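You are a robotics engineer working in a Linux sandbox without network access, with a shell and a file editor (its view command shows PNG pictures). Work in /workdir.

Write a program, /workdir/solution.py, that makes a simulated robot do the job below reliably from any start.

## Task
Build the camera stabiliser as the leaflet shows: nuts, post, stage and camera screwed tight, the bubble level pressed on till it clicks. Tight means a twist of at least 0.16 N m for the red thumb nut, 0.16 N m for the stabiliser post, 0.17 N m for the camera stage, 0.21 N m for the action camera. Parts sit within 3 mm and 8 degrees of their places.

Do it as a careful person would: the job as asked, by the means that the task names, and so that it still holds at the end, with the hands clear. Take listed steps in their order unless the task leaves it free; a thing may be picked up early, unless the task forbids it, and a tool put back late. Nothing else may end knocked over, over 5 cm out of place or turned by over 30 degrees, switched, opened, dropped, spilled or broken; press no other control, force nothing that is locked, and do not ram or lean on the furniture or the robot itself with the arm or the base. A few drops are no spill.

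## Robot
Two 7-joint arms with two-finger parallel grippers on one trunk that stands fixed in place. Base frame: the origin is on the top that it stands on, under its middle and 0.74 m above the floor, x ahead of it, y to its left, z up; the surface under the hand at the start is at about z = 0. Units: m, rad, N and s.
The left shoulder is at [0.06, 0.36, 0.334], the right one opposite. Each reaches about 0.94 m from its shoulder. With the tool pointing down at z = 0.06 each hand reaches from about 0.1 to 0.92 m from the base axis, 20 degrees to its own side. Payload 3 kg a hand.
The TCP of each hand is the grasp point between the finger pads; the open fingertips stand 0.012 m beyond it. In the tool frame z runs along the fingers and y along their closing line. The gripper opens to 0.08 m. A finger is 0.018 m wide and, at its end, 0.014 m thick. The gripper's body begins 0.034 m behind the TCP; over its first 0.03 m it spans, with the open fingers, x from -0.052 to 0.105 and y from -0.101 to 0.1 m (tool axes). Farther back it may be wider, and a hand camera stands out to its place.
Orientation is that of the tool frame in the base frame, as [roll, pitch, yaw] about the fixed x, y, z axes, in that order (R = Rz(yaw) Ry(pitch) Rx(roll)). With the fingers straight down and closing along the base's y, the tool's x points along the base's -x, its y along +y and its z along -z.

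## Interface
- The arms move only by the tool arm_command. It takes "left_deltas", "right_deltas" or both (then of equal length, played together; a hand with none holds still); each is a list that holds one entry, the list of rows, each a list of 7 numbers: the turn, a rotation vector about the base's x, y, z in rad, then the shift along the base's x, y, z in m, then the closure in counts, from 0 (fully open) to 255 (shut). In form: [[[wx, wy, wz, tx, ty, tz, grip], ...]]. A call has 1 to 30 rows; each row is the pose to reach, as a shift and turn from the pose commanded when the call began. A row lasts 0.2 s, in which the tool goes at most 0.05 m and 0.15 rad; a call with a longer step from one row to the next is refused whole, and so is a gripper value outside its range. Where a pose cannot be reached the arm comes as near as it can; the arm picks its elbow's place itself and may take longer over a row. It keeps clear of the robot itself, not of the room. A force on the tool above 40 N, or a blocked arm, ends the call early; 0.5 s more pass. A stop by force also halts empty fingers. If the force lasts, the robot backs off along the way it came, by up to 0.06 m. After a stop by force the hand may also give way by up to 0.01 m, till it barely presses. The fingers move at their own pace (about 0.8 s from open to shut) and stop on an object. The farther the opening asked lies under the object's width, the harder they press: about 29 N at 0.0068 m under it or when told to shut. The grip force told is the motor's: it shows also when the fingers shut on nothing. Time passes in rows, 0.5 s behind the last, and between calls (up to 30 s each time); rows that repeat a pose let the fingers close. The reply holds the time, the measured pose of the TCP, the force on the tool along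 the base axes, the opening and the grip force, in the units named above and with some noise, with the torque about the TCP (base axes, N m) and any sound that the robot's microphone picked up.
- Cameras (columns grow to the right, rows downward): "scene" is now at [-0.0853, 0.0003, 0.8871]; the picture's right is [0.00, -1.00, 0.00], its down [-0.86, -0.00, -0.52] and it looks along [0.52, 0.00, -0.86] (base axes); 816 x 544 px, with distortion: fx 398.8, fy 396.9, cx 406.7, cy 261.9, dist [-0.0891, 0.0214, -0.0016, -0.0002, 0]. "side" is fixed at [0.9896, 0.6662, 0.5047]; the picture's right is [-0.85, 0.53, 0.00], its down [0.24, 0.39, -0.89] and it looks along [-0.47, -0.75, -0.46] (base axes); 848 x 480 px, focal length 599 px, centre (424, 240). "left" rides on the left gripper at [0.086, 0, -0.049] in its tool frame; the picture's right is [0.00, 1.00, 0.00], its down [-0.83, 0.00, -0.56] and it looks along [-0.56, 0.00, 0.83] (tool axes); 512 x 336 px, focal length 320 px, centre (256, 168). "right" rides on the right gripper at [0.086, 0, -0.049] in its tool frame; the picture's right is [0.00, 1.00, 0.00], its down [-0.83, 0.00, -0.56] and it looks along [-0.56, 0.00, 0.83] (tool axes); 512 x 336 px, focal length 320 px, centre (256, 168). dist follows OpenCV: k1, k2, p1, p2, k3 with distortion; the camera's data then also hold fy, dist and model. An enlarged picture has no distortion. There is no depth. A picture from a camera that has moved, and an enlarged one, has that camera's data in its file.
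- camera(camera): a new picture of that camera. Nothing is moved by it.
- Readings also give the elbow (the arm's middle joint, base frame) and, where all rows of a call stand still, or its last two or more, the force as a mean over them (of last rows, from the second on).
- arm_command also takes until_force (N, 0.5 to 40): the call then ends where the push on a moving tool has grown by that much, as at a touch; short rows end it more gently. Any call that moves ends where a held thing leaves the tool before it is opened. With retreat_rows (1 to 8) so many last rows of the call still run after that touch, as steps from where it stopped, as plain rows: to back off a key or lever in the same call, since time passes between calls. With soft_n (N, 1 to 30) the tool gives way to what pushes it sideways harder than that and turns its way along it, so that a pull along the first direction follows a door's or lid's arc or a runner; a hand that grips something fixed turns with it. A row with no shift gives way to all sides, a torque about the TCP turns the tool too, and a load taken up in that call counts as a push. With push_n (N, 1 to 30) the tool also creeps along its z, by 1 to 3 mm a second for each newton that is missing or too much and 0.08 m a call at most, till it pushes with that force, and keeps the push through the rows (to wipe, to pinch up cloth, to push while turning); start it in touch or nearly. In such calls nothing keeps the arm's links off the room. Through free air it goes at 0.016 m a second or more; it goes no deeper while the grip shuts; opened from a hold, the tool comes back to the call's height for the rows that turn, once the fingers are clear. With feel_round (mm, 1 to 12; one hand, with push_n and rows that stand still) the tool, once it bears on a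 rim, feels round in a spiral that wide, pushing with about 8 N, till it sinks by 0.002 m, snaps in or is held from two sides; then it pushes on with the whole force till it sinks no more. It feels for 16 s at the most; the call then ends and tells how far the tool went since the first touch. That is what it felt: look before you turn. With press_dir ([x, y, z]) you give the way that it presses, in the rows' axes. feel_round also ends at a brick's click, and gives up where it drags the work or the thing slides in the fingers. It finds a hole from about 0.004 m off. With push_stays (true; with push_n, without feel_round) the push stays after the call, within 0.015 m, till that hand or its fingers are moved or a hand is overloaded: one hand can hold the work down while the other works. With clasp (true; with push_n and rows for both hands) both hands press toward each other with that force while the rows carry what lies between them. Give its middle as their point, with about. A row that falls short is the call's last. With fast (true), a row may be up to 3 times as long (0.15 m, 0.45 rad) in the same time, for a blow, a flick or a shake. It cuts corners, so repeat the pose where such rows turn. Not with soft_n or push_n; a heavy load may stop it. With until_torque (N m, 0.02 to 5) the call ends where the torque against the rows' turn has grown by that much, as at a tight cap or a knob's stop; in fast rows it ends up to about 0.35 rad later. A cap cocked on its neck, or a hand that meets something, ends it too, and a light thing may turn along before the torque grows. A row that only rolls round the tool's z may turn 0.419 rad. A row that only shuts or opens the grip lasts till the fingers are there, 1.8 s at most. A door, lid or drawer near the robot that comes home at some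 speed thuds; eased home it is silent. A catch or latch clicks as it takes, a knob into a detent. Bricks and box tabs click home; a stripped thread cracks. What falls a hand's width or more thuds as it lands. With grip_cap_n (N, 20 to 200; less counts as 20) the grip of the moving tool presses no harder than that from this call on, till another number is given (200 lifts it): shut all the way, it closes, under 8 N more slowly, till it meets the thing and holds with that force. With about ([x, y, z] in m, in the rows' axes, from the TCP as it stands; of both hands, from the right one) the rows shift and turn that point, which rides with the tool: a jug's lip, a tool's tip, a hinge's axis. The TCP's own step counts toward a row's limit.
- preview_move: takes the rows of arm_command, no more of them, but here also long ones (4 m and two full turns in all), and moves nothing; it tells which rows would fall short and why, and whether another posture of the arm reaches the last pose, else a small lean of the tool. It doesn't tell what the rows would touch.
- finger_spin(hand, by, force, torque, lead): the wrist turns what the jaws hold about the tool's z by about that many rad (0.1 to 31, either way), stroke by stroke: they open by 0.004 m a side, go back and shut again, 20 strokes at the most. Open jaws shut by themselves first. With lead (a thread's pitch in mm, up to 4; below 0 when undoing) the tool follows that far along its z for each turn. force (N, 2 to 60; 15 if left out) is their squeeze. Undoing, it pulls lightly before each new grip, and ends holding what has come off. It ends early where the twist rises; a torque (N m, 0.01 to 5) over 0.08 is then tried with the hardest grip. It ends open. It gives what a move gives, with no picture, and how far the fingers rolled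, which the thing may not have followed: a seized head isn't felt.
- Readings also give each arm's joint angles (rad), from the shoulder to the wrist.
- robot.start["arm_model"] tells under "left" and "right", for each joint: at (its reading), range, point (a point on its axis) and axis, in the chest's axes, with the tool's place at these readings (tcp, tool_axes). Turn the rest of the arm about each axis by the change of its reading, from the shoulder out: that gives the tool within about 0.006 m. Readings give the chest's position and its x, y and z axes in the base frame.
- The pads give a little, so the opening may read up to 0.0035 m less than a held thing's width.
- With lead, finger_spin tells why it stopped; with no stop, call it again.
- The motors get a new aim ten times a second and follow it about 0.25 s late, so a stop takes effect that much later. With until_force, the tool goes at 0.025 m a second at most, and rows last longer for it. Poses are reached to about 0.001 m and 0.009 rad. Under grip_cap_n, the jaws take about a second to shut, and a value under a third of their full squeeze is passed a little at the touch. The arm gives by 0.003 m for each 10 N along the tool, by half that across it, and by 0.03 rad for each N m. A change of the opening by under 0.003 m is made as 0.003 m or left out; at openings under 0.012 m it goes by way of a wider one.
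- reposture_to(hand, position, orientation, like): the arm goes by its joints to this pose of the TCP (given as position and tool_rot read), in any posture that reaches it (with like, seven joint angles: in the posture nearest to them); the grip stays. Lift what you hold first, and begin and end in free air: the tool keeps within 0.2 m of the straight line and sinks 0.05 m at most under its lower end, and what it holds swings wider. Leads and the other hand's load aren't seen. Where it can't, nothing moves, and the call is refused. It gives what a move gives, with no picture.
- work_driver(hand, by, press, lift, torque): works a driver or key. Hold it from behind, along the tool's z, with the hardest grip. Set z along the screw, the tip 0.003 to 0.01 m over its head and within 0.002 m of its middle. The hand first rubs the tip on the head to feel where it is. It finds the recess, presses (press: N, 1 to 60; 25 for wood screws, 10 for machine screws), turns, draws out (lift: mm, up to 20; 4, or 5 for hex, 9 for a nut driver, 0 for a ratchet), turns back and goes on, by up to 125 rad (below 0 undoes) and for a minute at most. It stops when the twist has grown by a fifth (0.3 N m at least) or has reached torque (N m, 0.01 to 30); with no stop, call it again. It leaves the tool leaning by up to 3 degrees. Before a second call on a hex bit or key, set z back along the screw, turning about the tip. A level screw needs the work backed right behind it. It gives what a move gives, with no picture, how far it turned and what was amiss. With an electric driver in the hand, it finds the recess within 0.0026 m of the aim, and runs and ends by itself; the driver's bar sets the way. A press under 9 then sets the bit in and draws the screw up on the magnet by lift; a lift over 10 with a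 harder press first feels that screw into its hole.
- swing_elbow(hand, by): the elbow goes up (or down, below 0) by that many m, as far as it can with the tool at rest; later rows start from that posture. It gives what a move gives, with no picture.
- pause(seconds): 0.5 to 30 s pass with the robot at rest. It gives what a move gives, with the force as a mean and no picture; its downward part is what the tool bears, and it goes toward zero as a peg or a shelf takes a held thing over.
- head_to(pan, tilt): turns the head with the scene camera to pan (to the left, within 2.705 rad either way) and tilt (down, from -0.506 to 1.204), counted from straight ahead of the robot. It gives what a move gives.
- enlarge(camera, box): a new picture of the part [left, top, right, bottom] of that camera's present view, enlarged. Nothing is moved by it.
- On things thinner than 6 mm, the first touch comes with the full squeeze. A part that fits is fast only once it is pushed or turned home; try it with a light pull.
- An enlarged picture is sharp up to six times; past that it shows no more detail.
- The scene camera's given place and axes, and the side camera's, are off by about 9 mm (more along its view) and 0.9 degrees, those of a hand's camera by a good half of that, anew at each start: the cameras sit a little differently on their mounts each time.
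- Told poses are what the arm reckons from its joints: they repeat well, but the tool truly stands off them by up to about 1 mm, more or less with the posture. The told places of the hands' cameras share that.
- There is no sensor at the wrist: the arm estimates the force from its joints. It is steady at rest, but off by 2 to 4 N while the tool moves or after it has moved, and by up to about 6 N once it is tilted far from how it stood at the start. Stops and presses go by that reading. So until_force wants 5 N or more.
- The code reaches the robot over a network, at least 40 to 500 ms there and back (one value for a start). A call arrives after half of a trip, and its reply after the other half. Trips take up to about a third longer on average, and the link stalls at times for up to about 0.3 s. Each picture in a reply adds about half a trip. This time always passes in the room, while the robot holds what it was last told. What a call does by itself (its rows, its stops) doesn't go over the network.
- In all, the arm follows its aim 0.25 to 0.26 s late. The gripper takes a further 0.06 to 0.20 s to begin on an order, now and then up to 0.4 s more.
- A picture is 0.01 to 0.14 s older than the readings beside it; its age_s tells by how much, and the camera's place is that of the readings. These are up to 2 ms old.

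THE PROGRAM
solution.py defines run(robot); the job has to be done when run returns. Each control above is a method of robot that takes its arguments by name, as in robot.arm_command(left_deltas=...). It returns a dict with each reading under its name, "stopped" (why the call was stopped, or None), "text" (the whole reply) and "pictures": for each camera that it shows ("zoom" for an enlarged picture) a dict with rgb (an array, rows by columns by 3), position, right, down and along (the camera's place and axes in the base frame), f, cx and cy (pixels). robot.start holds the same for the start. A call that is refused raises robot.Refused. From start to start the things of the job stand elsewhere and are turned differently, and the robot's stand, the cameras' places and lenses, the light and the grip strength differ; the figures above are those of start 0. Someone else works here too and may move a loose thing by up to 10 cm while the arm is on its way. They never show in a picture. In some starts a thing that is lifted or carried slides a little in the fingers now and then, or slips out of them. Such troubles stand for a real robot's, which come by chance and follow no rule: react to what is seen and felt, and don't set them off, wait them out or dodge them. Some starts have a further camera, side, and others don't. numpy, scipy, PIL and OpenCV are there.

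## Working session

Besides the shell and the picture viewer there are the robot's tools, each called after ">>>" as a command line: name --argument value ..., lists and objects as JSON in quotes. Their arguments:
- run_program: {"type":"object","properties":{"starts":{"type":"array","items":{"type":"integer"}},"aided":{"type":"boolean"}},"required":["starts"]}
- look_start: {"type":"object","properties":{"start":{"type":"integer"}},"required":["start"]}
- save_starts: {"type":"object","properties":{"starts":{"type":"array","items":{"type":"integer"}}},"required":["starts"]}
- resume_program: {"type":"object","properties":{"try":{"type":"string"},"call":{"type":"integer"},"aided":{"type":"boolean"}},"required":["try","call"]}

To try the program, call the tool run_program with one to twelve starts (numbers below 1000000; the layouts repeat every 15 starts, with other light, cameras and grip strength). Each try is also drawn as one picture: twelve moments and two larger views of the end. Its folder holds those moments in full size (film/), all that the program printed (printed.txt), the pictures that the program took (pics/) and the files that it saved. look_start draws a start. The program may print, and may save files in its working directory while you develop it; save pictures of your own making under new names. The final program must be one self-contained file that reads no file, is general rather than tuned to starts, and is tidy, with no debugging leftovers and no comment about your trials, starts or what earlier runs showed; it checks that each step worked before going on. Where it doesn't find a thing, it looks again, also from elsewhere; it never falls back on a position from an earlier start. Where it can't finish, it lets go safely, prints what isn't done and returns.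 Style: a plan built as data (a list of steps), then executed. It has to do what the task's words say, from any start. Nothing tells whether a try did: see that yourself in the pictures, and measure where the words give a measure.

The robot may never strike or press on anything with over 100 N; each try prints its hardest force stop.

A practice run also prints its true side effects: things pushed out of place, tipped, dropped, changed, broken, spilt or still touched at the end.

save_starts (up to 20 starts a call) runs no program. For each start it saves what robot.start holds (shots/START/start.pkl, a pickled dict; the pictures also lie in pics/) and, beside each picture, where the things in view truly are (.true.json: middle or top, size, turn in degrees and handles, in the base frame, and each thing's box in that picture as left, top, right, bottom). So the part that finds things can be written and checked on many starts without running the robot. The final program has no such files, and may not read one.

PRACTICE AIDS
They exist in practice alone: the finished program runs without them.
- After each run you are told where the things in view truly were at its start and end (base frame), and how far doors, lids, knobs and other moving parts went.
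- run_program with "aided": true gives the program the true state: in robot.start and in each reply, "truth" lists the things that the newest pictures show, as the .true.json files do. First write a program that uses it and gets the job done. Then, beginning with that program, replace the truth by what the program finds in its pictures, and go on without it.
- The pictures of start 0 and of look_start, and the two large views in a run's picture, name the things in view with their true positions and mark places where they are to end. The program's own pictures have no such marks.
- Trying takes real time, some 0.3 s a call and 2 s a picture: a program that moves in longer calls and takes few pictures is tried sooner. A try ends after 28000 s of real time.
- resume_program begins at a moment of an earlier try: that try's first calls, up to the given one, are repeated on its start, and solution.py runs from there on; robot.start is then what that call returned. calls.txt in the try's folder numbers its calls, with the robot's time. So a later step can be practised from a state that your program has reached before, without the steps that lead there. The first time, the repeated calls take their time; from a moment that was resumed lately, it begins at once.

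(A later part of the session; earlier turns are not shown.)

```bash
cd /workdir; cat src/a_geometry.py src/b_parts.py
```

```text
"""Builds the camera stabiliser from the loose parts on the bench.

The head camera finds the parts, the hand cameras measure them against edge models, and every
move is first played through on a model of the arm and the bench. PLAN lists the steps.
Lengths are in metres, except in the drawings of the parts, which are in millimetres.
"""
from collections import Counter
from contextlib import contextmanager
from copy import copy
from dataclasses import dataclass
from functools import cached_property, lru_cache
from itertools import product, takewhile

import cv2
import numpy as np
from scipy.spatial.transform import Rotation

MM = 0.001
DEG = np.pi / 180
X, Y, Z = np.eye(3)


class Failed(Exception):
    """A step did not work."""


# ---------------------------------------------------------------------------- geometry

def norm(v):
    return np.sqrt((v * v).sum(-1))


def unit(v):
    return v / np.maximum(norm(v), 1e-12)[..., None]


def turn(vector):
    return cv2.Rodrigues(np.asarray(vector, float))[0]


def turn_vector(R):
    return Rotation.from_matrix(R).as_rotvec()


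def angle_between(a, b):
    return np.arccos(np.clip(a @ b, -1, 1))


def wrapped(angle, period=2 * np.pi):
    return (angle + period / 2) % period - period / 2


def swing(a, b):
    """The shortest turn that takes direction a to direction b, as a vector."""
    axis = np.cross(a, b)
    return angle_between(a, b) * (unit(axis) if norm(axis) > 1e-9 else X)


class Pose:
    def __init__(self, p=(0, 0, 0), R=np.eye(3)):
        self.p, self.R = np.array(p, float), np.array(R, float)

    def __call__(self, points):
        return np.asarray(points) @ self.R.T + self.p

    def __matmul__(self, other):
        return Pose(self(other.p), self.R @ other.R)

    def local(self, points):
        return (points - self.p) @ self.R

    def inverse(self):
        return Pose(-self.p @ self.R, self.R.T)

    def shifted(self, by):
        return Pose(self.p + by, self.R)

    def turned(self, vector, about=None):
        about = self.p if about is None else about
        R = turn(vector)
        return Pose(about + R @ (self.p - about), R @ self.R)

    @property
    def axis(self):
        return self.R[:, 2]

    @property
    def yaw(self):
        return np.arctan2(self.R[1, 0], self.R[0, 0])

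    @property
    def tilt(self):
        return angle_between(self.axis, Z)


def upright(p, yaw=0.0):
    return Pose(p, turn(Z * yaw))


class Solid:
    """A prism along z with rounded corners, and perhaps a bore and chamfers."""

    def __init__(self, colour, half, z, corner=0.3, bore=0, chamfer=0, at=(0, 0, 0), R=np.eye(3),
                 rims=(True, True)):
        self.colour, self.rims = colour, rims
        self.half = np.array([*half, (z[1] - z[0]) / 2]) * MM
        self.corner, self.bore, self.chamfer = corner * MM, bore * MM, chamfer * MM
        self.pose = Pose(np.array(at) * MM, R) @ Pose(Z * (z[0] + z[1]) / 2 * MM)
        self.radius = np.hypot(norm(self.half[:2] - self.corner) + self.corner, self.half[2])

    def distance(self, points):
        Q = np.abs(self.pose.local(points))
        u, v = Q[..., 0] - self.half[0] + self.corner, Q[..., 1] - self.half[1] + self.corner
        side = np.hypot(np.maximum(u, 0), np.maximum(v, 0)) + np.minimum(np.maximum(u, v), 0) - self.corner
        if self.bore:
            side = np.maximum(side, self.bore - np.hypot(Q[..., 0], Q[..., 1]))
        end = Q[..., 2] - self.half[2]
        plain = np.hypot(np.maximum(side, 0), np.maximum(end, 0)) + np.minimum(np.maximum(side, end), 0)
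        return np.maximum(plain, (side + end + self.chamfer) * 0.707)

    def blocks(self, points, eye):
        """Which points this solid hides from the eye."""
        start = self.pose.local(points)
        ray = self.pose.local(eye) - start + 1e-12
        a, b = (-self.half - start) / ray, (self.half - start) / ray
        near, far = np.maximum(np.minimum(a, b).max(1), 0), np.minimum(np.maximum(a, b).min(1), 1)
        hit = far > near
        if hit.any():
            t = near[hit, None] + (far - near)[hit, None] * np.linspace(0.02, 0.98, 12)
            samples = points[hit, None] + t[..., None] * (eye - points[hit])[:, None]
            hit[hit] = (self.distance(samples) < -0.1 * MM).any(1)
        return hit

    def ring(self, core, radius, z, step):
        """Points and tangents round a rectangle grown by a radius."""
        angles = np.concatenate([(k + np.linspace(0, 1, 16)) * np.pi / 2 for k in range(5)])
        signs = np.repeat([(1, 1), (-1, 1), (-1, -1), (1, -1), (1, 1)], 16, axis=0)
        line = (signs * core + radius * np.c_[np.cos(angles), np.sin(angles)])[:65]
        along = np.r_[0, np.cumsum(norm(np.diff(line, axis=0)))]
        count = max(8, int(along[-1] / step))
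        t = (np.arange(count) + 0.5) / count * along[-1]
        here, ahead = (np.c_[np.interp(s, along, line[:, 0]), np.interp(s, along, line[:, 1]), z + 0 * t]
                       for s in (t - 1e-5, t + 1e-5))
        return here, unit(ahead - here)

    def creases(self, step):
        core, c = self.half[:2] - self.corner, self.chamfer
        for sign, shown in zip((-1, 1), self.rims):
            for inset, drop in {(c, 0), (0, c)} if shown else ():
                z = sign * (self.half[2] - drop)
                yield self.ring(core, self.corner - inset, z, step)
                if self.bore:
                    yield self.ring(np.zeros(2), self.bore + inset, z, step)

    def grazed(self, eye, axis, length, step):
        """The lines along one axis where sight from the eye grazes the rounded corners."""
        i, j = (axis + 1) % 3, (axis + 2) % 3
        count = max(2, int(2 * length / step))
        core = self.half - self.corner
        for a, b in product((1, -1), repeat=2):
            centre = np.array([a * core[i], b * core[j]])
            away = eye[[i, j]] - centre
            for sign in (1, -1):
                angle = np.arctan2(away[1], away[0]) + sign * np.arccos(min(1, self.corner / norm(away)))
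                out = np.array([np.cos(angle), np.sin(angle)])
                if min(out * (a, b)) >= 0:
                    points = np.zeros((count, 3))
                    points[:, axis] = ((np.arange(count) + 0.5) / count * 2 - 1) * length
                    points[:, [i, j]] = centre + self.corner * out
                    yield points, np.tile(np.eye(3)[axis], (count, 1))

    def silhouettes(self, eye, step):
        return self.grazed(eye, 2, self.half[2] - self.chamfer, step)

    @lru_cache(maxsize=None)
    def fixed_lines(self, step):
        return list(self.creases(step))

    def lines(self, eye, step):
        """Points and tangents of all edges that may show from the eye."""
        found = [*self.fixed_lines(step), *self.silhouettes(self.pose.local(eye), step)]
        return [(self.pose(points), tangents @ self.pose.R.T) for points, tangents in found]

    @lru_cache(maxsize=None)
    def skin(self, step):
        """Points spread over the surface, and their normals."""
        axes = [np.linspace(-h, h, int(2 * h / step) + 3) for h in self.half]
        points = np.array(list(product(*axes)))
        points = self.pose(points[(np.abs(points) > self.half - 1e-9).any(1)] * 1.01)
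        for _ in range(3):
            depth = self.distance(points)
            normals = unit(np.column_stack([self.distance(points + 1e-6 * e) - depth for e in np.eye(3)]))
            points = points - depth[:, None] * normals
        return points, normals


class Pillow(Solid):
    """A box that is rounded on all its edges."""

    def distance(self, points):
        Q = np.abs(self.pose.local(points)) - self.half + self.corner
        return norm(np.maximum(Q, 0)) + np.minimum(Q.max(-1), 0) - self.corner

    def creases(self, step):
        return ()

    def silhouettes(self, eye, step):
        return [line for k in range(3) for line in self.grazed(eye, k, self.half[k] - self.corner, step)]


def tube(colour, radius, z, **details):
    return Solid(colour, (radius, radius), z, corner=radius, **details)


# ---------------------------------------------------------------------------- the things

@dataclass(eq=False)
class Grip:
    """Where a part can be pinched, in its own frame. Round parts need no closing axis."""
    at: tuple
    width: float
    axis: np.ndarray = None
    tilt: tuple = (0, 1)      # tilts of the tool against the part's axis at which it can be mounted


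@dataclass(eq=False)
class Kind:
    """A sort of thing. It is spotted by the colour of its first solid."""
    name: str
    solids: list
    rests: tuple = (Z,)       # its directions that can point up where it lies
    grips: tuple = ()
    count: int = 1
    round: bool = True
    reversible: bool = False
    ready: tuple = (Z,)       # those rests from which it can be taken and mounted
    steady: float = 30        # degrees from which it falls back onto its base

    def __post_init__(self):
        self.hull = np.vstack([s.skin(max(s.radius / 4, 3 * MM))[0] for s in self.solids])
        self.centre = (self.hull.min(0) + self.hull.max(0)) / 2
        self.radius = norm(self.hull - self.centre).max()
        self.height = self.hull[:, 2].max()


def washer(name, colour, radius, height, bore, chamfer, count, rests=(Z,)):
    return Kind(name, [tube(colour, radius, (0, height), bore=bore, chamfer=chamfer)], rests,
                [Grip((0, 0, height / 2), 2 * radius)], count, reversible=True, ready=(Z, -Z))


TOP, BOTTOM, NEITHER = (False, True), (True, False), (False, False)
FACING_FRONT = turn(X * 90 * DEG)

LARGE = washer("large counterweight", "steel", 23, 10, 4.6, 1, 4, (Z, X))
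SMALL = washer("small counterweight", "brass", 18, 9, 4.6, 1, 2, (Z, X))
RING = washer("bearing ring", "brass", 15, 8, 7.5, 0.5, 1, (Z, X))
COLLAR = washer("top collar", "steel", 13, 11, 7.5, 0.5, 1, (Z, X))
NUT = Kind("red thumb nut", [
    tube("red", 14, (4, 14), bore=4.25, chamfer=0.6),
    tube("red", 9, (0, 4.6), bore=4.25, chamfer=0.5, rims=BOTTOM),
], (Z, X, -Z), [Grip((0, 0, 9), 28)], count=2)
LEVEL = Kind("bubble level", [
    tube("dark", 11, (0, 14), chamfer=1),
    tube("green", 9, (13, 14.3), rims=TOP),
], (Z, X, -Z), [Grip((0, 0, 7), 22)])
STAGE = Kind("camera stage", [
    tube("dark", 24, (12, 22), chamfer=1),
    tube("dark", 13.75, (0, 12.5), rims=BOTTOM),
    tube("steel", 20, (21, 22.3), rims=TOP),
    tube("steel", 3.1, (22, 28), chamfer=0.8),
], (Z, X, unit(X - 0.85 * Z), unit(X + 0.85 * Z), unit(0.3 * X - Z)), [Grip((0, 0, 17), 48)], steady=25)
POST = Kind("stabiliser post", [
    tube("dark", 10.25, (13.5, 109.5), rims=NEITHER),
    tube("steel", 11, (0, 14)),
    tube("steel", 11, (109, 116), chamfer=0.5),
    tube("steel", 7, (115, 155.5), chamfer=1.75, rims=TOP),
    tube("steel", 3.9, (154, 165), chamfer=1, rims=TOP),
], (Z, X), [Grip((0, 0, 146), 14), Grip((0, 0, 85), 20.5, tilt=None)], steady=3)
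CAMERA = Kind("action camera", [
    Pillow("orange", (30, 17), (0, 44), corner=5.25),
    tube("steel", 3.9, (43, 50.5), chamfer=0.6, rims=TOP),
    Solid("dark", (24, 15), (0, 1.4), at=(0, 17.4, 22), R=FACING_FRONT, rims=BOTTOM),
    tube("dark", 11, (-1, 7), chamfer=1, at=(10, -17, 22), R=FACING_FRONT, rims=TOP),
    tube("dark", 3.3, (-0.2, 1), rims=BOTTOM),
], (Z, Y, -Y, X, -X, -Z), [Grip((0, 0, 30), 60, X), Grip((-14, 0, 24), 34.5, Y, None)],
    round=False, steady=11)
HANDLE = Kind("gimbal handle", [
    tube("blue", 16, (0, 20), bore=7.5, chamfer=0.6),
    Solid("steel", (4, 20.5), (8, 16), at=(0, -35.5, 0)),
    tube("steel", 4.25, (-3, 16.5), at=(0, -56, 0), rims=TOP),
    tube("dark", 12.25, (-60, -2), chamfer=3.25, at=(0, -56, 0)),
], (Z, X, -X, unit(Y - Z)), [Grip((0, 0, 13), 32, X), Grip((0, -56, -25), 24.5, Y, (55, 96)),
                             Grip((0, -33, 12), 8, Z, None)], round=False, ready=(X, -X), steady=15)
STUD_SPACING = 72
FOOT = Kind("stabiliser foot", [
    Solid("dark", (100, 29), (3, 11.7), corner=12.5),
    Solid("dark", (85, 20), (0, 4), corner=6, rims=NEITHER),
    tube("steel", 3.9, (11, 23.5), chamfer=1.2, rims=TOP),
    *[solid for x in (-STUD_SPACING, STUD_SPACING) for solid in (
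        tube("dark", 3.7, (11, 36), at=(x, 0, 0), rims=NEITHER),
        tube("steel", 3.9, (35, 53.8), chamfer=1.2, at=(x, 0, 0), rims=TOP))],
], round=False)
PEG = Kind("wooden peg", [tube("wood", 14, (0, 62)), tube("wood", 7, (61, 78), chamfer=1, rims=TOP)])
PIN = Kind("pin that the post stood on", [tube("steel", 4, (0, 12))])
MAT = Kind("mat", [
    Solid("mat", (345, 155), (10, 12), rims=TOP),
    Solid("wood", (350, 160), (0, 11)),
], round=False)
LEAFLET = Kind("leaflet", [
    Solid("paper", (210, 152), (-3, 0), at=(0, 76, 133), R=turn(X * 60 * DEG), rims=TOP),
], round=False)
FINGER = Kind("finger", [
    Solid("dark", (9.7, 8), (-8, 12.7), at=(0, 7.5, 0)),
    Solid("dark", (11, 13), (-34, -8), at=(0, 12.5, 0)),
], round=False)
PARTS = (POST, CAMERA, HANDLE, STAGE, LARGE, SMALL, NUT, RING, COLLAR, LEVEL)
MAT_HEIGHT = 12 * MM


class Thing:
    def __init__(self, kind, pose, score=0.0):
        self.kind, self.pose, self.score = kind, pose, score

    @property
    def centre(self):
        return self.pose(self.kind.centre)

    @property
    def hull(self):
        return self.pose(self.kind.hull)

    @property
    def top(self):
        return self.pose.p[2] + (self.kind.hull @ self.pose.R[2]).max()

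    def moved(self, motion):
        return Thing(self.kind, motion @ self.pose, self.score)

    def distance(self, points):
        points = self.pose.local(points)
        return np.min([s.distance(points) for s in self.kind.solids], axis=0)

    def blocks(self, points, eye):
        middle = points.mean(0)
        sight, off = eye - middle, self.centre - middle
        miss = norm(off - sight * np.clip(off @ sight / (sight @ sight), 0, 1))
        if miss > self.kind.radius + norm(points - middle).max():
            return np.zeros(len(points), bool)
        points, eye = self.pose.local(points), self.pose.local(eye)
        return np.any([s.blocks(points, eye) for s in self.kind.solids], axis=0)

    def outline(self, eye, step):
        """Points and tangents of the edges that the thing itself leaves in sight."""
        lines = [line for s in self.kind.solids for line in s.lines(self.pose.local(eye), step)]
        points, tangents = self.pose(np.vstack([p for p, _ in lines])), np.vstack([t for _, t in lines])
        seen = ~self.blocks(points, eye)
        return points[seen], tangents[seen] @ self.pose.R.T

    def face(self, eye):
        """Points on the surface that is turned to the eye, and the index of their colour."""
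        points, colours = [], []
        for solid in self.kind.solids:
            skin, normals = solid.skin(max(self.kind.radius / 6, 3 * MM))
            facing = (normals * unit(self.pose.local(eye) - skin)).sum(1) > 0.3
            points.append(self.pose(skin[facing] - normals[facing] * 0.05 * MM))
            colours += [list(COLOURS).index(solid.colour)] * facing.sum()
        points = np.vstack(points)
        seen = ~self.blocks(points, eye)
        return points[seen], np.array(colours, int)[seen]


def hidden(points, eye, things):
    return np.any([np.zeros(len(points), bool)] + [t.blocks(points, eye) for t in things if len(points)], axis=0)
```

```bash
cd /workdir; cat src/c_vision.py
```

```text
# ---------------------------------------------------------------------------- vision

ANY = (-1e3, -999, 999, 1e3)
COLOURS = {  # hue, saturation and value, each rising, level and falling, with the mat as reference
    "dark": (ANY, ANY, (-1, 0, 0.28, 0.40)),
    "steel": (ANY, (-1, 0, 0.14, 0.24), (0.18, 0.28, 9, 10)),
    "brass": ((36, 40, 85, 95), (0.26, 0.40, 9, 10), (0.12, 0.22, 9, 10)),
    "dull brass": ((30, 34, 85, 95), (0.62, 0.72, 9, 10), (0.12, 0.22, 9, 10)),
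    "glint": ((50, 60, 100, 125), (0.12, 0.19, 9, 10), (0.70, 0.85, 9, 10)),
    "red": ((-25, -15, 11, 17), (0.40, 0.55, 9, 10), (0.08, 0.15, 9, 10)),
    "orange": ((9, 15, 27, 33), (0.48, 0.60, 9, 10), (0.10, 0.18, 9, 10)),
    "green": ((62, 72, 125, 140), (0.35, 0.50, 9, 10), (0.12, 0.25, 9, 10)),
    "blue": ((180, 195, 240, 255), (0.35, 0.50, 9, 10), (0.06, 0.12, 9, 10)),
    "wood": ((24, 30, 42, 47), (0.30, 0.40, 0.65, 0.78), (0.12, 0.22, 9, 10)),
    "paper": (ANY, (-1, 0, 0.16, 0.24), (0.50, 0.65, 9, 10)),
    "mat": ((38, 44, 62, 75), (0.10, 0.17, 0.29, 0.36), (0.25, 0.40, 0.8, 1.0)),
}
MAT_COLOUR = np.array([0.57, 0.55, 0.44])
DIRECTIONS = 8
PLAUSIBLE, CLEAR = 0.18, 0.38  # scores of likeness
HAIR, CLOSE, WIDE = 1.2 * MM, 4 * MM, 18 * MM  # margins to obstacles


def grid(xs, ys, z):
    return np.array(list(product(np.arange(*xs), np.arange(*ys), [z])))


def camera_pose(picture):
    axes = np.column_stack([picture["right"], picture["down"], picture["along"]])
    return Pose(picture["position"], Rotation.from_matrix(axes).as_matrix())


class View:
    """A picture, with its camera's pose corrected by the mount's error."""

    def __init__(self, picture, mount, mat_colour):
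        self.told = camera_pose(picture)
        self.pose, self.mat_colour = self.told @ mount, mat_colour
        self.in_the_way = []
        self.f, self.centre = picture["f"], np.array([picture["cx"], picture["cy"]]) - 0.5
        self.rgb = cv2.GaussianBlur(picture["rgb"].astype("f4"), (0, 0), 0.9)
        self.tones = np.sqrt(self.rgb * 255 + 400)
        self.size = np.array(self.rgb.shape[1::-1])

    @property
    def eye(self):
        return self.pose.p

    def project(self, points, pose=None):
        Q = (pose or self.pose).local(points)
        return self.centre + self.f * Q[..., :2] / np.maximum(Q[..., 2:], 1e-3)

    def shows(self, pixels, margin=3):
        return ((pixels > margin) & (pixels < self.size - 1 - margin)).all(-1)

    def scale(self, point):
        """Metres to a pixel."""
        return norm(point - self.eye) / self.f

    def on_plane(self, pixels, z):
        rays = np.insert((pixels - self.centre) / self.f, 2, 1, axis=-1) @ self.pose.R.T
        return self.eye + rays * (z - self.eye[2]) / rays[..., 2:]

    def colour_at(self, points):
        pixels = self.project(points)
        u, v = pixels[self.shows(pixels)].round().astype(int).T
        return np.median(self.rgb[v, u], axis=0)

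    def middle_of(self, colour, points):
        """The pixel in the middle of those points that have a colour."""
        pixels = self.project(points)
        pixels = pixels[self.shows(pixels)]
        u, v = pixels.round().astype(int).T
        return np.average(pixels, axis=0, weights=self.colour_map(colour)[v, u] + 1e-3)

    @cached_property
    def colour_maps(self):
        hsv = cv2.cvtColor(self.rgb * (MAT_COLOUR / self.mat_colour).astype("f4"), cv2.COLOR_RGB2HSV)
        channels = (hsv[..., 0] + 60) % 360 - 60, hsv[..., 1], hsv[..., 2]
        maps = {name: np.prod([np.minimum((c - a) / (b - a), (e - c) / (e - d)).clip(0, 1)
                               for c, (a, b, d, e) in zip(channels, ranges)], axis=0)
                for name, ranges in COLOURS.items()}
        maps["brass"] = np.max([maps["brass"], maps["dull brass"], maps["glint"]], axis=0)
        return np.array(list(maps.values()))

    def colour_map(self, colour):
        return self.colour_maps[list(COLOURS).index(colour)]

    def only(self, colour):
        """This view with nothing in it but the patches of one colour."""
        view = copy(self)
        view.tones = cv2.merge([cv2.GaussianBlur(self.colour_map(colour), (0, 0), 1.5) * 60] * 3)
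        return view

    @cached_property
    def edge_maps(self):
        """For each direction of an edge, how clearly one runs near each pixel."""
        gx, gy = (cv2.Sobel(self.tones, cv2.CV_32F, *d, scale=1 / 8) for d in ((1, 0), (0, 1)))
        xx, xy, yy = (gx * gx).sum(2), (gx * gy).sum(2), (gy * gy).sum(2)
        energy = xx + yy + 1e-6
        strength = energy / (energy + 30)
        maps = []
        for angle in np.arange(DIRECTIONS) * np.pi / DIRECTIONS:
            c, s = float(np.cos(angle)), float(np.sin(angle))
            aligned = (s * s * xx - 2 * s * c * xy + c * c * yy) / energy
            maps.append(cv2.GaussianBlur(strength * aligned ** 4, (0, 0), 1.0))
        return np.array(maps)

    def tangents(self, points, directions):
        pixels = self.project(points)
        return pixels, unit(self.project(points + 1e-4 * directions) - pixels)

    def edges_near(self, points, directions, reach):
        """The picture's edges across from the model's: their pixels, normals and weights."""
        pixels, along = self.tangents(points, directions)
        across = along[:, ::-1] * (1, -1)
        span = max(2.0, reach / self.scale(points.mean(0)))
        offsets = np.arange(-np.ceil(span) - 2, np.ceil(span) + 3)
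        grid = (pixels[:, None, None] + offsets[:, None, None] * across[:, None, None]
                + np.array([[-1.5], [0], [1.5]]) * along[:, None, None])
        profile = cv2.remap(self.tones, grid.reshape(len(points), -1, 2).astype("f4"), None, cv2.INTER_LINEAR,
                            borderMode=cv2.BORDER_REPLICATE).reshape(len(points), -1, 3, 3).mean(2)
        slope = norm(profile[:, 2:] - profile[:, :-2]) / 2
        before, here, after, offsets = slope[:, :-2], slope[:, 1:-1], slope[:, 2:], offsets[2:-2]
        peaks = (here >= after) & (here > before)
        best = np.arange(len(points)), np.argmax(peaks * np.sqrt(here) * np.exp(-0.7 * (offsets / span) ** 2), 1)
        a, b, c = before[best], here[best], after[best]
        shift = offsets[best[1]] + np.clip((a - c) / 2 / np.minimum(a - 2 * b + c, -1e-6), -0.5, 0.5)
        return pixels + shift[:, None] * across, across, np.clip((b - 1) / 5, 0, 1) * peaks.any(1)

    def in_sight(self, points, others):
        return self.shows(self.project(points)) & ~hidden(points, self.eye, [*others, *self.in_the_way])


def spacing(kind):
    return max(1.5 * MM, kind.radius / 40)


def fit(things, views, reaches, give, others=(), mount=False):
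    """Moves the things as one, so that their edges meet those in the pictures.

    `reaches` are the search widths in mm, pass by pass. `give` is how far the present pose may
    be off: along x, y, z in mm and about them in degrees. With `mount`, the error of the camera's
    mount is found as well, given to the views and returned.
    """
    give = np.r_[give, [10, 10, 10, 1, 1, 1] * mount] * np.tile(np.repeat([MM, DEG], 3), 1 + mount)
    middle = np.mean([t.centre for t in things], axis=0)
    error, moved = views[0].told.inverse() @ views[0].pose, np.zeros(len(give))
    for reach in reaches:
        found = []
        for view, thing in product(views, things):
            points, tangents = thing.outline(view.eye, spacing(thing.kind))
            seen = view.in_sight(points, [t for t in (*things, *others) if t is not thing])
            if seen.any():
                found.append((view, points[seen], *view.edges_near(points[seen], tangents[seen], reach * MM)))
        if not found:
            break

        def changes(x):
            x = x * give
            motion = Pose().turned(x[3:6], middle).shifted(x[:3])
            return motion, error @ Pose(x[6:9], turn(x[9:])) if mount else None

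        def misses(x):
            motion, fixed = changes(x)
            return np.concatenate([((view.project(motion(points), fixed and view.told @ fixed) - pixels) * across)
                                   .sum(1) * view.scale(middle) / MM for view, points, pixels, across, _ in found])

        x = np.zeros(len(give))
        miss, trust = misses(x), np.concatenate([f[-1] for f in found])
        J = np.column_stack([(misses(1e-3 * e) - miss) / 1e-3 for e in np.eye(len(x))])
        for share in (0.6, 0.6, 0.3, 0.3, 0.3):
            weights = trust / (1 + ((miss + J @ x) / (share * reach)) ** 2) / reach
            x = -np.linalg.solve(J.T @ (J * weights[:, None]) + np.eye(len(x)), J.T @ (weights * miss) + moved)
        motion, fixed = changes(x)
        middle, moved = motion(middle), moved + x
        for thing in things:
            thing.pose = motion @ thing.pose
        if mount:
            error = fixed
            for view in views:
                view.pose = view.told @ error
    return error


def likeness(thing, views, others=()):
    """From 0 to 1: how well the thing's edges and colours agree with the pictures."""
    edges, colours, total = [], [], 0
    for view in views:
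        points, tangents = thing.outline(view.eye, spacing(thing.kind))
        seen = view.in_sight(points, others)
        total += len(points)
        if seen.any():
            slack = max(0.4 * MM, 0.9 * view.scale(thing.centre), thing.kind.radius / 150)
            pixels, _, trust = view.edges_near(points[seen], tangents[seen], 1.5 * slack)
            miss = norm(pixels - view.project(points[seen])) * view.scale(thing.centre)
            edges.extend(trust * np.exp(-(miss / slack) ** 2))
            points, colour = thing.face(view.eye)
            seen = view.in_sight(points, others)
            u, v = view.project(points[seen]).round().astype(int).T
            colours.extend(view.colour_maps[colour[seen], v, u])
    if not edges or not colours:
        return 0.0
    return np.mean(edges) * (0.2 + 0.8 * np.mean(colours)) * min(1, 1.5 * len(edges) / total)


def slide(view, thing, others, window):
    """Shifts the thing to where the picture looks most like it, and scores it there."""
    points, tangents = thing.outline(view.eye, max(2.5 * MM, thing.kind.radius / 25))
    seen = ~hidden(points, view.eye, others)
    pixels, along = view.tangents(points[seen], tangents[seen])
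    direction = np.round(np.arctan2(along[:, 1], along[:, 0]) / np.pi * DIRECTIONS).astype(int) % DIRECTIONS
    skin, colour = thing.face(view.eye)
    shown = ~hidden(skin, view.eye, others)
    if min(seen.mean(), shown.mean()) < 0.3:
        return
    span = int(window / view.scale(thing.centre))
    shifts = np.array(list(product(np.arange(-span, span + 1, 1 if span < 12 else 2), repeat=2)))

    def mean(maps, layer, at):
        u, v = (np.clip(at[:, k, None].round().astype(int) + shifts[:, k], 0, view.size[k] - 1) for k in (0, 1))
        return maps[layer[:, None], v, u].mean(0)

    scores = (mean(view.edge_maps, direction, pixels)
              * (0.1 + mean(view.colour_maps, colour[shown], view.project(skin[shown]))))
    target = view.on_plane(view.project(thing.centre) + shifts[scores.argmax()], thing.centre[2])
    thing.pose, thing.score = thing.pose.shifted(target - thing.centre), scores.max()


def blobs(view, kind, region):
    """Pixels where the picture has a patch of the kind's colour and size, the clearest first."""
    solid = kind.solids[0]
    size = np.sort(solid.half)[1] / view.scale(view.on_plane(view.size / 2, 0))
    shrink = max(1.0, size / 6)
    colours = {solid.colour, "steel" if kind is STAGE else "green" if kind is LEVEL else solid.colour}

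    def blurred(image, by):
        image = cv2.resize(image, None, fx=1 / shrink, fy=1 / shrink, interpolation=cv2.INTER_AREA)
        return cv2.GaussianBlur(image, (0, 0), by * size / shrink)

    match = np.max([view.colour_map(c) for c in colours], axis=0)
    enclosed = np.sort([blurred(edges, 1.0) for edges in view.edge_maps], axis=0)[:5].mean(0)
    match = (blurred(match, 0.7) - blurred(match, 1.8)) * enclosed / (enclosed + 0.02)
    v, u = np.nonzero((match == cv2.dilate(match, np.ones((5, 5)))) & (match > 0.02))
    pixels = ((np.c_[u, v] + 0.5) * shrink - 0.5)[np.argsort(-match[v, u])]
    return pixels[region(view.on_plane(pixels, MAT_HEIGHT + min(kind.height / 2, 0.03)))]


class Bench:
    """What is known to stand on the bench."""

    def __init__(self):
        self.mat, self.fixtures, self.built, self.loose = None, [], [], []

    @property
    def things(self):
        return [t for t in (self.mat, *self.fixtures, *self.built, *self.loose) if t]

    def outside(self, points):
        """How far points lie beyond the mat's edge, seen from above."""
        return (np.abs(self.mat.pose.local(points)[..., :2]) - MAT.solids[1].half[:2]).max(-1)

    def in_area(self, points):
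        return self.outside(points) < 0.16

    @property
    def foot(self):
        return self.built[0]

    @contextmanager
    def without(self, thing):
        things = self.loose if thing in self.loose else self.built
        index = things.index(thing)
        things.remove(thing)
        try:
            yield
        finally:
            things.insert(index, thing)

    def apart_from(self, *things):
        return [t for t in self.things if t not in things]

    def is_clear(self, spheres, margin, close_to=()):
        """Whether spheres keep a margin; near some things, and then the ground, a hair is enough."""
        centres, radii = spheres[:, :3], spheres[:, 3]
        if (centres[:, 2] - radii).min() < (HAIR if close_to else margin):
            return False
        for thing in self.things:
            needed = radii + (HAIR if close_to and thing in (self.mat, *close_to) else margin)
            near = (norm(centres - thing.centre) < thing.kind.radius + needed) & (centres[:, 2] < thing.top + needed)
            if near.any() and (thing.distance(centres[near]) < needed[near]).any():
                return False
        return True

    def intrusion(self, spheres):
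        """How far spheres reach into the clutter that may lie to the left and right of the mat."""
        beyond = np.abs(self.mat.pose.local(spheres[:, :3])[:, 0]) - MAT.solids[1].half[0] - 0.07
        return max(0.0, (np.minimum(beyond, 0.11 - spheres[:, 2]) + spheres[:, 3]).max())

    def height_over_ground(self, kind, pose):
        points = pose(kind.hull)
        on_mat = self.outside(points) < 0 if self.mat else kind is not MAT
        return (points[:, 2] - MAT_HEIGHT * on_mat).min()

    def rest(self, view, kind, pose):
        """The pose, moved along the line of sight till the thing lies on the ground."""
        for _ in range(3):
            sight = view.eye - pose(kind.centre)
            pose = pose.shifted(-sight / sight[2] * self.height_over_ground(kind, pose))
        return pose

    def attitudes(self, kind, place):
        """The orientations in which a kind can lie at a place; upright comes first."""
        if kind in (MAT, LEAFLET):
            return [turn(Z * (90 + a) * DEG) for a in range(-15, 16, 3)]
        found, step = [], 22.5 if kind.round and kind.radius < 0.05 else 15
        for up in kind.rests:
            yaws = [0] if kind.round and abs(up[2]) == 1 else np.arange(0, 180 if kind.reversible else 360, step)
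            found += [turn(Z * yaw * DEG) @ turn(swing(up, Z)) for yaw in yaws]
        if kind.round and abs(self.outside(place)) < kind.radius + 0.008:
            beyond = self.mat.pose.local(place)[:2]
            near = np.abs(beyond) > MAT.solids[1].half[:2] - kind.radius - 0.008
            for out in {(near[0], 0), (0, near[1]), tuple(near)} - {(0, 0)}:
                axis = np.cross(Z, self.mat.pose.R[:, :2] @ unit(np.sign(beyond) * out))
                found += [turn(axis * a * DEG) @ turn(swing(up, Z))
                          for a in (14, 26, 38, 50) for up in kind.rests if abs(up[2]) == 1]
        return found

    def candidates(self, view, kind, pixel, others, only_upright=False):
        """The likeliest ways for a kind to lie at a pixel, fitted and scored."""
        anchor = kind.solids[0]
        place = view.on_plane(pixel, MAT_HEIGHT + anchor.pose.p[2])
        window = np.clip(anchor.half.max() - 0.4 * np.median(anchor.half), 0.009, 0.07)
        found = []
        for R in self.attitudes(kind, place)[:1 if only_upright else None]:
            found.append(Thing(kind, self.rest(view, kind, Pose(place - R @ anchor.pose.p, R))))
            slide(view, found[-1], others, window)
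        found = sorted(found, key=lambda t: -t.score)[:4]
        for thing in found:
            standing = thing.pose.tilt < DEG
            lean = 0 if standing and (kind.round or kind.radius > 0.1) else 6
            coarse = max(1, kind.radius / 0.06)
            if window > 0.03:
                slide(view, thing, others, window / 2)
            for reaches in ((4 * coarse, 3 * coarse), (2 * coarse, 1.5)):
                thing.pose = self.rest(view, kind, thing.pose)
                fit([thing], [view], reaches, (10, 10, 0, lean, lean, 10), others)
            thing.score = likeness(thing, [view], others) * (1 if standing else 0.92)
        return sorted(found, key=lambda t: -t.score)

    def recognise(self, views, wanted, region, known):
        """Finds up to the wanted number of each kind, apart from the known things."""
        found = []
        for big, only_upright, needed in ((True, False, PLAUSIBLE), (False, True, CLEAR), (False, False, PLAUSIBLE)):
            others, guesses = [*known, *found], []
            lacking = {k: n - sum(t.kind is k for t in found) for k, n in wanted.items() if (k.radius > 0.035) == big}
            for view, kind in product(views, lacking):
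                pixels = blobs(view, kind, region)
                pixels = pixels[~hidden(view.on_plane(pixels, 0.015), view.eye, others)]
                for pixel in pixels[:lacking[kind] + (4 if big else 10)] if lacking[kind] else ():
                    if big and any(t.kind is kind and t.score > CLEAR for t, _ in guesses):
                        break
                    guesses.append((self.candidates(view, kind, pixel, others, only_upright)[0], view))
            accepted = []
            for guess, view in sorted(guesses, key=lambda g: -g[0].score):
                points = guess.pose(guess.kind.hull)
                taken = hidden(points + 0.2 * (points - view.eye), view.eye, accepted).mean() > 0.6
                clash = any((t.distance(points) < -2 * MM).mean() > 0.04 or norm(t.centre - guess.centre) < 0.01
                            for t in (*others, *accepted) if t.kind is not MAT)
                if guess.score > needed and lacking[guess.kind] and region(guess.centre) and not (taken or clash):
                    accepted.append(guess)
                    lacking[guess.kind] -= 1
            found += accepted
        return found
```

```bash
cd /workdir; cat src/d_arm.py src/e_grasps.py
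```

```text
# ---------------------------------------------------------------------------- the robot

FULL_GAP, FINGERTIP, PALM = 0.08, 0.012, 0.034
DOWN = np.diag([-1.0, 1.0, -1.0])
ROW_SHIFT, ROW_TURN, ROW_ROLL, MOST_ROWS = 0.045, 0.14, 0.41, 30
REST_POSTURE = [-0.35, -0.52, -0.32, 2.48, -0.17, 1.15, 0.03]
SAFE_HEIGHT = 0.38


@lru_cache(maxsize=None)
def hand_spheres(gap_mm):
    """Spheres that fill the hand: rows of x, y, z and radius in the tool's frame."""
    rows = []
    for side, z in product((1, -1), (10, 4, -2, -8, -15, -22, -29)):
        thickness = 14 + 0.28 * (10 - z)
        rows += [(x, side * (gap_mm / 2 + y), z, 2) for x in (-7, 7) for y in (2, thickness - 2)]
        rows += [(0, side * (gap_mm + thickness) / 2, min(z, 5), 7)]
    rows += [(x, y, -47, 13) for x in (-9, 9) for y in np.linspace(-89, 89, 16)]
    rows += [(0, y, z, 30) for z in (-66, -84) for y in np.linspace(-73, 73, 9)]
    rows += [(-38, y, z, 16) for y in (-8, 8) for z in (-63, -74)]
    rows += [(94, 0, -62, 21), (74, 0, -75, 15), (55, 0, -86, 15), (36, 0, -93, 15)]
    rows += [(0, y, -132, 32) for y in (-60, 60)] + [(0, 0, z, 50) for z in range(-130, -290, -30)]
    return np.array(rows) * MM


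def placed(spheres, poses):
    return np.vstack([np.c_[pose(spheres[:, :3]), spheres[:, 3]] for pose in poses])


def hand_at(pose, gap):
    return placed(hand_spheres(round(gap / MM)), [pose])


def lean_and_roll(a, b):
    """The turn from a to b, split into a swing of the z axis and a roll about it."""
    lean = swing(a.axis, b.axis)
    return lean, turn_vector(b.R @ (turn(lean) @ a.R).T) @ b.axis


def line(a, b, shift=ROW_SHIFT, angle=ROW_TURN, winding=0):
    """Evenly spaced poses after a, up to b, with so many more whole rolls on the way."""
    lean, roll = lean_and_roll(a, b)
    roll += winding * 2 * np.pi
    count = int(max(norm(b.p - a.p) / shift, np.hypot(norm(lean), roll) / angle)) + 1
    return [Pose(a.p + (b.p - a.p) * s, turn(lean * s) @ turn(a.axis * roll * s) @ a.R)
            for s in np.arange(1, count + 1) / count]


def raised(pose, height):
    return pose.shifted(Z * max(0.0, height - pose.p[2]))


class Chain:
    """The kinematics of an arm."""

    def __init__(self, model, chest):
        self.zero, self.range = np.array(model["at"]), np.array(model["range"])
        self.points, self.axes = chest(model["point"]), unit(np.array(model["axis"])) @ chest.R.T
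        self.tool = chest @ Pose(model["tcp"], Rotation.from_matrix(np.transpose(model["tool_axes"])).as_matrix())

    def forward(self, q):
        """The tool's pose, and a point on each joint's axis with its direction."""
        link, points, axes = Pose(), [], []
        for point, axis, angle in zip(self.points, self.axes, q - self.zero):
            points.append(link(point))
            axes.append(link.R @ axis)
            R = turn(axis * angle)
            link = link @ Pose(point - R @ point, R)
        return link @ self.tool, np.array(points), np.array(axes)

    def follow(self, q, poses):
        """The last posture and the spheres that the forearm sweeps; no posture if out of reach."""
        swept = []
        for pose in poses:
            before = q
            for _ in range(2):
                tool, points, axes = self.forward(q)
                J = np.vstack([np.cross(axes, tool.p - points).T, axes.T])
                miss = np.r_[pose.p - tool.p, cv2.Rodrigues(pose.R @ tool.R.T)[0].ravel()]
                q = q + J.T @ np.linalg.solve(J @ J.T + 1e-6 * np.eye(6), miss)
            at_limit = (q < self.range[:, 0] + 0.08) & (q < before) | (q > self.range[:, 1] - 0.08) & (q > before)
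            if at_limit.any() or q[3] < min(0.7, before[3]) or np.abs(q - before).max() > 0.4:
                return None, None
            forearm = np.linspace(points[3], points[5], 6)
            swept += [forearm + 0.04 * axes[5], forearm - 0.04 * axes[5], points[6:]]
        return q, np.insert(np.vstack(swept), 3, 0.06, axis=1)


class Course:
    """A motion that is played through on the models. It is false once it has met an obstacle."""

    def __init__(self, arm, gap=None):
        self.arm, self.pose, self.q, self.load = arm, arm.pose, arm.q, arm.load
        self.gap, self.rows, self.in_reach = gap or arm.gap, [], True

    def __bool__(self):
        return self.q is not None

    def but(self, **changes):
        course = copy(self)
        vars(course).update(changes)
        return course

    def is_clear(self, poses, margin, close_to=()):
        spheres = hand_spheres(round(self.gap / MM))
        if self.load and not close_to:
            hull = self.load.hull[::len(self.load.kind.hull) // 80 + 1]
            spheres = np.vstack([spheres, np.insert(hull, 3, MM, axis=1)])
        return self.arm.bench.is_clear(placed(spheres, poses), margin, close_to)

    def straight(self, goal, margin=CLOSE, close_to=(), winding=0):
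        if not (self and self.is_clear([goal], margin, close_to)
                and self.is_clear(line(self.pose, goal, 0.01, 0.08, winding), margin, close_to)):
            return self.but(q=None)
        rows = line(self.pose, goal, winding=winding)
        q, forearm = self.arm.chain.follow(self.q, rows)
        if q is None or not self.arm.bench.is_clear(forearm, margin):
            return self.but(q=None, in_reach=q is not None)
        return self.but(pose=goal, q=q, rows=[*self.rows, *rows, goal])

    def travel(self, goal, margin=WIDE):
        """Up, across and down, as low as the things on the way allow."""
        if not self or not self.is_clear([goal], CLOSE):
            return self.but(q=None)
        for winding in (0, -np.sign(lean_and_roll(self.pose, goal)[1])):
            lowest = min(self.pose.p[2], goal.p[2])
            for height in np.arange(lowest, max(lowest, SAFE_HEIGHT) + 0.05, 0.04):
                up, over = raised(self.pose, height), raised(goal, height)
                course = self.straight(up, HAIR) if height > self.pose.p[2] else self
                course = course.straight(over, margin, winding=winding)
                course = course.straight(goal) if height > goal.p[2] else course
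                if course:
                    return course
                if not course.in_reach:
                    break
        return self.but(q=None)

    def roll_room(self, sense):
        """How far the wrist can still roll, anticlockwise (1) or clockwise (-1) seen from above."""
        rising = int(sense * self.arm.chain.forward(self.q)[2][6, 2] > 0)
        return max(0.0, abs(self.arm.chain.range[6, rising] - self.q[6]) - 0.15)


class Camera:
    def __init__(self, robot, name, bench):
        self.robot, self.name, self.bench = robot, name, bench
        picture = robot.start["pictures"][name]
        self.f, self.size = picture["f"], np.array(picture["rgb"].shape[1::-1])
        self.centre = np.array([picture["cx"], picture["cy"]])
        self.mount, self.mat_colour = Pose(), MAT_COLOUR * 255

    def snap(self, told, points):
        """An enlarged view of some points, from the camera's told pose."""
        local = (told @ self.mount).local(points)
        pixels = np.clip(self.centre + self.f * local[:, :2] / np.maximum(local[:, 2:], 0.01), 0, self.size)
        half = self.size / 2 * np.clip((np.ptp(pixels, axis=0) / self.size).max(), 1 / 6, 1)
        middle = np.clip((pixels.min(0) + pixels.max(0)) / 2, half, self.size - half)
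        box = np.r_[middle - half, middle + half].round().astype(int).tolist()
        view = View(self.robot.enlarge(camera=self.name, box=box)["pictures"]["zoom"], self.mount, self.mat_colour)
        return view

    def balance(self, view):
        """Takes the mat's colour from a view that shows enough of it."""
        pixels = np.array(list(product(np.linspace(0.05, 0.95, 16), repeat=2))) * view.size
        points = view.on_plane(pixels, MAT_HEIGHT + MM)
        bare = (self.bench.outside(points) < -0.015) & view.in_sight(points, self.bench.things)
        if bare.mean() > 0.25:
            view.mat_colour = self.mat_colour = view.colour_at(points[bare])
        return view


class Arm:
    def __init__(self, robot, side, bench):
        self.robot, self.side, self.bench, start = robot, side, bench, robot.start
        chest = Pose(start["chest position"], np.transpose(start["chest axes"]))
        self.chain = Chain(start["arm_model"][side], chest)
        self.shoulder = self.chain.points[1]
        self.read(start)
        self.aim, self.closure = self.pose, 0.0  # what was last commanded
        self.load = None                         # the held part, in the tool's frame
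        self.camera, self.calibrated = Camera(robot, side, bench), False
        self.lens = self.pose.inverse() @ camera_pose(start["pictures"][side])
        outward = np.sign(self.shoulder[1])
        self.berth = Pose(self.shoulder * (1, 1, 0) + (0.3, 0.26 * outward, 0.36), turn(Z * 0.6 * outward) @ DOWN)

    def read(self, reply):
        def own(name):
            return np.array(reply[f"{self.side}_{name}"])

        self.pose = Pose(own("position"), Rotation.from_euler("xyz", own("tool_rot")).as_matrix())
        self.q, self.gap = own("joint angles"), float(own("finger_gap"))
        self.force, self.torque = own("wrist_force"), own("ft_torque")
        self.text = reply["text"]

    def follow(self, poses, **options):
        """Sends poses as rows. Returns why the arm was stopped, if it was."""
        for first in range(0, len(poses), MOST_ROWS):
            chunk = poses[first:first + MOST_ROWS]
            rows = [[*turn_vector(pose.R @ self.aim.R.T).tolist(), *(pose.p - self.aim.p).tolist(), self.closure]
                    for pose in chunk]
            reply = self.robot.arm_command(**{f"{self.side}_deltas": [rows]}, **options)
            self.read(reply)
            if reply["stopped"] and "until_force" in options and len(poses) > 1:
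                way = unit(chunk[-1].p - self.aim.p)
                self.aim = self.aim.shifted(way * (way @ (self.pose.p - self.aim.p)))
            else:
                self.aim = self.pose if reply["stopped"] or "push_n" in options else chunk[-1]
            if self.load and self.gap < 0.004:
                name, self.load = self.load.kind.name, None
                raise Failed(f"the {name} slipped out of the fingers")
            if reply["stopped"]:
                return reply["stopped"]
        return None

    def go(self, goal, shift=ROW_SHIFT, **options):
        return self.follow(line(self.aim, goal, shift), **options)

    def run(self, course):
        if not course:
            raise Failed("found no free way")
        if not self.load:
            self.closure = closure_for(course.gap)
        self.relax()
        if self.follow(course.rows) or norm(self.pose.p - course.pose.p) > 0.006:
            raise Failed("the arm was held up on its way")

    def relax(self):
        """In free air: takes the measured pose for the commanded one if the two have parted."""
        if norm(self.pose.p - self.aim.p) > 1.3 * MM or norm(turn_vector(self.pose.R @ self.aim.R.T)) > 0.6 * DEG:
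            self.aim = self.pose

    def settle(self, goal, tip):
        """Comes down to a pose in free air, and again till a point of the tool is well placed."""
        self.go(goal, 0.01)
        for _ in range(2):
            miss = (self.pose(tip) - goal(tip)) * (1, 1, 0)
            if norm(miss) > 0.5 * MM:
                self.aim = self.aim.shifted(0.7 * miss)
                self.follow([goal.shifted(Z * z * MM) for z in (6, 6, 3, 0)])

    def set_gap(self, gap):
        self.closure = closure_for(gap)
        self.follow([self.aim])

    def roll(self, angle, rate=ROW_ROLL, sink=0.0, about=None, **options):
        """Turns about the upright through a point, or through the tool, and sinks meanwhile."""
        about = self.aim.p if about is None else about
        if norm((about - self.aim.p)[:2]) > 0.1 * MM or angle_between(self.aim.axis, -Z) > DEG:
            rate = min(rate, ROW_TURN)
        count = int(abs(angle) / rate) + 1
        return self.follow([self.aim.turned(Z * angle * s, about).shifted(-Z * sink * s)
                            for s in np.arange(1, count + 1) / count], **options)

    def snap(self, points):
        view = self.camera.snap(self.pose @ self.lens, points)
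        view.tool = view.told @ self.lens.inverse()
        view.in_the_way = [Thing(FINGER, view.tool @ upright(Y * side * self.gap / 2, np.arccos(side)))
                           for side in (1, -1)]
        return self.camera.balance(view)

    def park(self):
        """Takes the hand out of the head camera's view and the other arm's way."""
        if norm(self.pose.p - self.berth.p) > 0.01:
            self.aim = self.pose
            inward = unit((self.shoulder - self.pose.p) * (1, 1, 0))
            beyond_reach = max(0.0, norm((self.shoulder - self.pose.p)[:2]) - 0.65)
            self.go(raised(self.pose, SAFE_HEIGHT - 0.1))
            self.go(raised(self.pose, SAFE_HEIGHT).shifted(inward * beyond_reach))
            angles = Rotation.from_matrix(self.berth.R).as_euler("xyz")
            self.read(self.robot.reposture_to(hand=self.side, position=self.berth.p.tolist(),
                                              orientation=angles.tolist(), like=REST_POSTURE))
            self.aim = self.pose


def closure_for(gap):
    return float(np.clip(255 * (1 - gap / FULL_GAP), 0, 255))

# ---------------------------------------------------------------------------- taking and laying down

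BACK_OFF = 0.055


@dataclass
class Grasp:
    pose: Pose
    gap: float
    width: float
    load: Thing               # the part in the tool's frame
    margin: float
    cost: float

    @property
    def before(self):
        return self.pose.shifted(-self.pose.axis * BACK_OFF)


def tool_axes(thing, grip):
    """The orientations in which the fingers can close on a grip."""
    axis = thing.pose.axis
    if grip.axis is None:
        level = unit(swing(Z, axis)) if abs(axis[2]) < 0.999 else thing.pose.R[:, 0]
        closings = [turn(axis * a * DEG) @ level for a in range(0, 360, 15)]
    else:
        closings = [sign * thing.pose.R @ grip.axis for sign in (1, -1)]
    for y in closings:
        if abs(y[2]) < 0.6:
            down = unit(y * y[2] - Z)
            leans = range(-60, 61, 10) if abs(y[2]) < 0.1 or grip.axis is not None else [0]
            for z in [turn(y * a * DEG) @ down for a in leans] + [-axis] * bool(abs(y @ axis) < 0.01 and axis[2] > 0.5):
                yield np.column_stack([np.cross(y, z), y, z])


def grasps(bench, thing, to_mount):
    """The free ways to take a thing, the best first; `to_mount` keeps those it can be mounted with."""
    found = []
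    for grip in thing.kind.grips:
        for R in tool_axes(thing, grip):
            tilt = angle_between(R[:, 2], -thing.pose.axis) / DEG
            if to_mount and not (grip.tilt and grip.tilt[0] <= tilt <= grip.tilt[1]):
                continue
            for shallow, play in product((0, 3, 5, 7, 8.5, 9.5, 10.5), (14, 8)):
                if tilt < 1 and grip.at[2] + shallow < FINGERTIP / MM + 1.2:
                    continue
                pose = Pose(thing.pose(np.array(grip.at) * MM) - R[:, 2] * shallow * MM, R)
                gap = min(FULL_GAP, (grip.width + play) * MM)
                if not bench.is_clear(hand_at(pose, gap), CLOSE, [thing]):
                    continue
                swept = np.vstack([hand_at(pose.shifted(-R[:, 2] * d), gap) for d in np.linspace(0, BACK_OFF, 7)])
                margin = next((m for m in (WIDE, 0.01, CLOSE) if bench.is_clear(swept, m, [thing])), None)
                if margin:
                    cost = (0.5 * angle_between(R[:, 2], -Z) + abs(R[2, 1]) + 0.03 * shallow + 0.03 * (14 - play)
                            + 50 * (WIDE - margin) + 20 * bench.intrusion(swept))
                    load = thing.moved(pose.inverse())
                    found.append(Grasp(pose, gap, grip.width * MM, load, margin, cost))
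                    break
    return sorted(found, key=lambda g: g.cost)


def landings(load, R, gap):
    """Ways to lay a held part down over the origin: (how far from mountable it then is, tool pose)."""
    kind, found = load.kind, []
    spins = [turn(Z * a * DEG) for a in range(0, 360, 15 if kind.round else 360)]
    for up in {tuple((spin @ rest).round(6)) for rest in (*kind.ready, *kind.rests) for spin in spins}:
        full = swing(R @ load.pose.R @ up, Z)
        to_go = min(angle_between(np.array(up), ready) for ready in kind.ready)
        for left in np.arange(0, kind.steady + 1 if to_go < DEG else 1, 5) * DEG if norm(full) < 2 else ():
            tool = Pose(R=turn(full * max(0.0, 1 - left / max(norm(full), 1e-6))) @ R)
            part, hand = load.moved(tool), hand_at(tool, gap)
            low_part, low_hand = part.hull[:, 2].min(), (hand[:, 2] - hand[:, 3]).min()
            if low_hand > low_part - 0.5 * MM:
                floor = min(low_part - 0.5 * MM, low_hand - 2 * MM)
                found.append((3 * to_go + 2 * left + 0.1 * norm(full), tool.shifted(-np.r_[part.centre[:2], floor])))
                break
    return sorted(found, key=lambda f: f[0])


def free_spots(bench, kind, wanted):
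    """Bare places on the mat, well apart; those with much room and near the wanted one come first."""
    x, y = MAT.solids[1].half[:2] - kind.radius - 0.015
    spots = bench.mat.pose(grid((-x, x, 0.015), (-y, y, 0.015), MAT_HEIGHT))
    room = np.min([t.distance(spots + Z * min(t.top - 0.02, 0.09)) - (0.07 if t.top > 0.08 else 0)
                   for t in bench.apart_from(bench.mat)], axis=0) - kind.radius
    chosen = []
    for spot in spots[np.argsort(0.12 * norm(spots - wanted) - np.minimum(room, 0.05))]:
        if len(chosen) < 12 and all(norm(spot - other) > 0.05 for other in chosen):
            chosen.append(spot)
    return chosen
```

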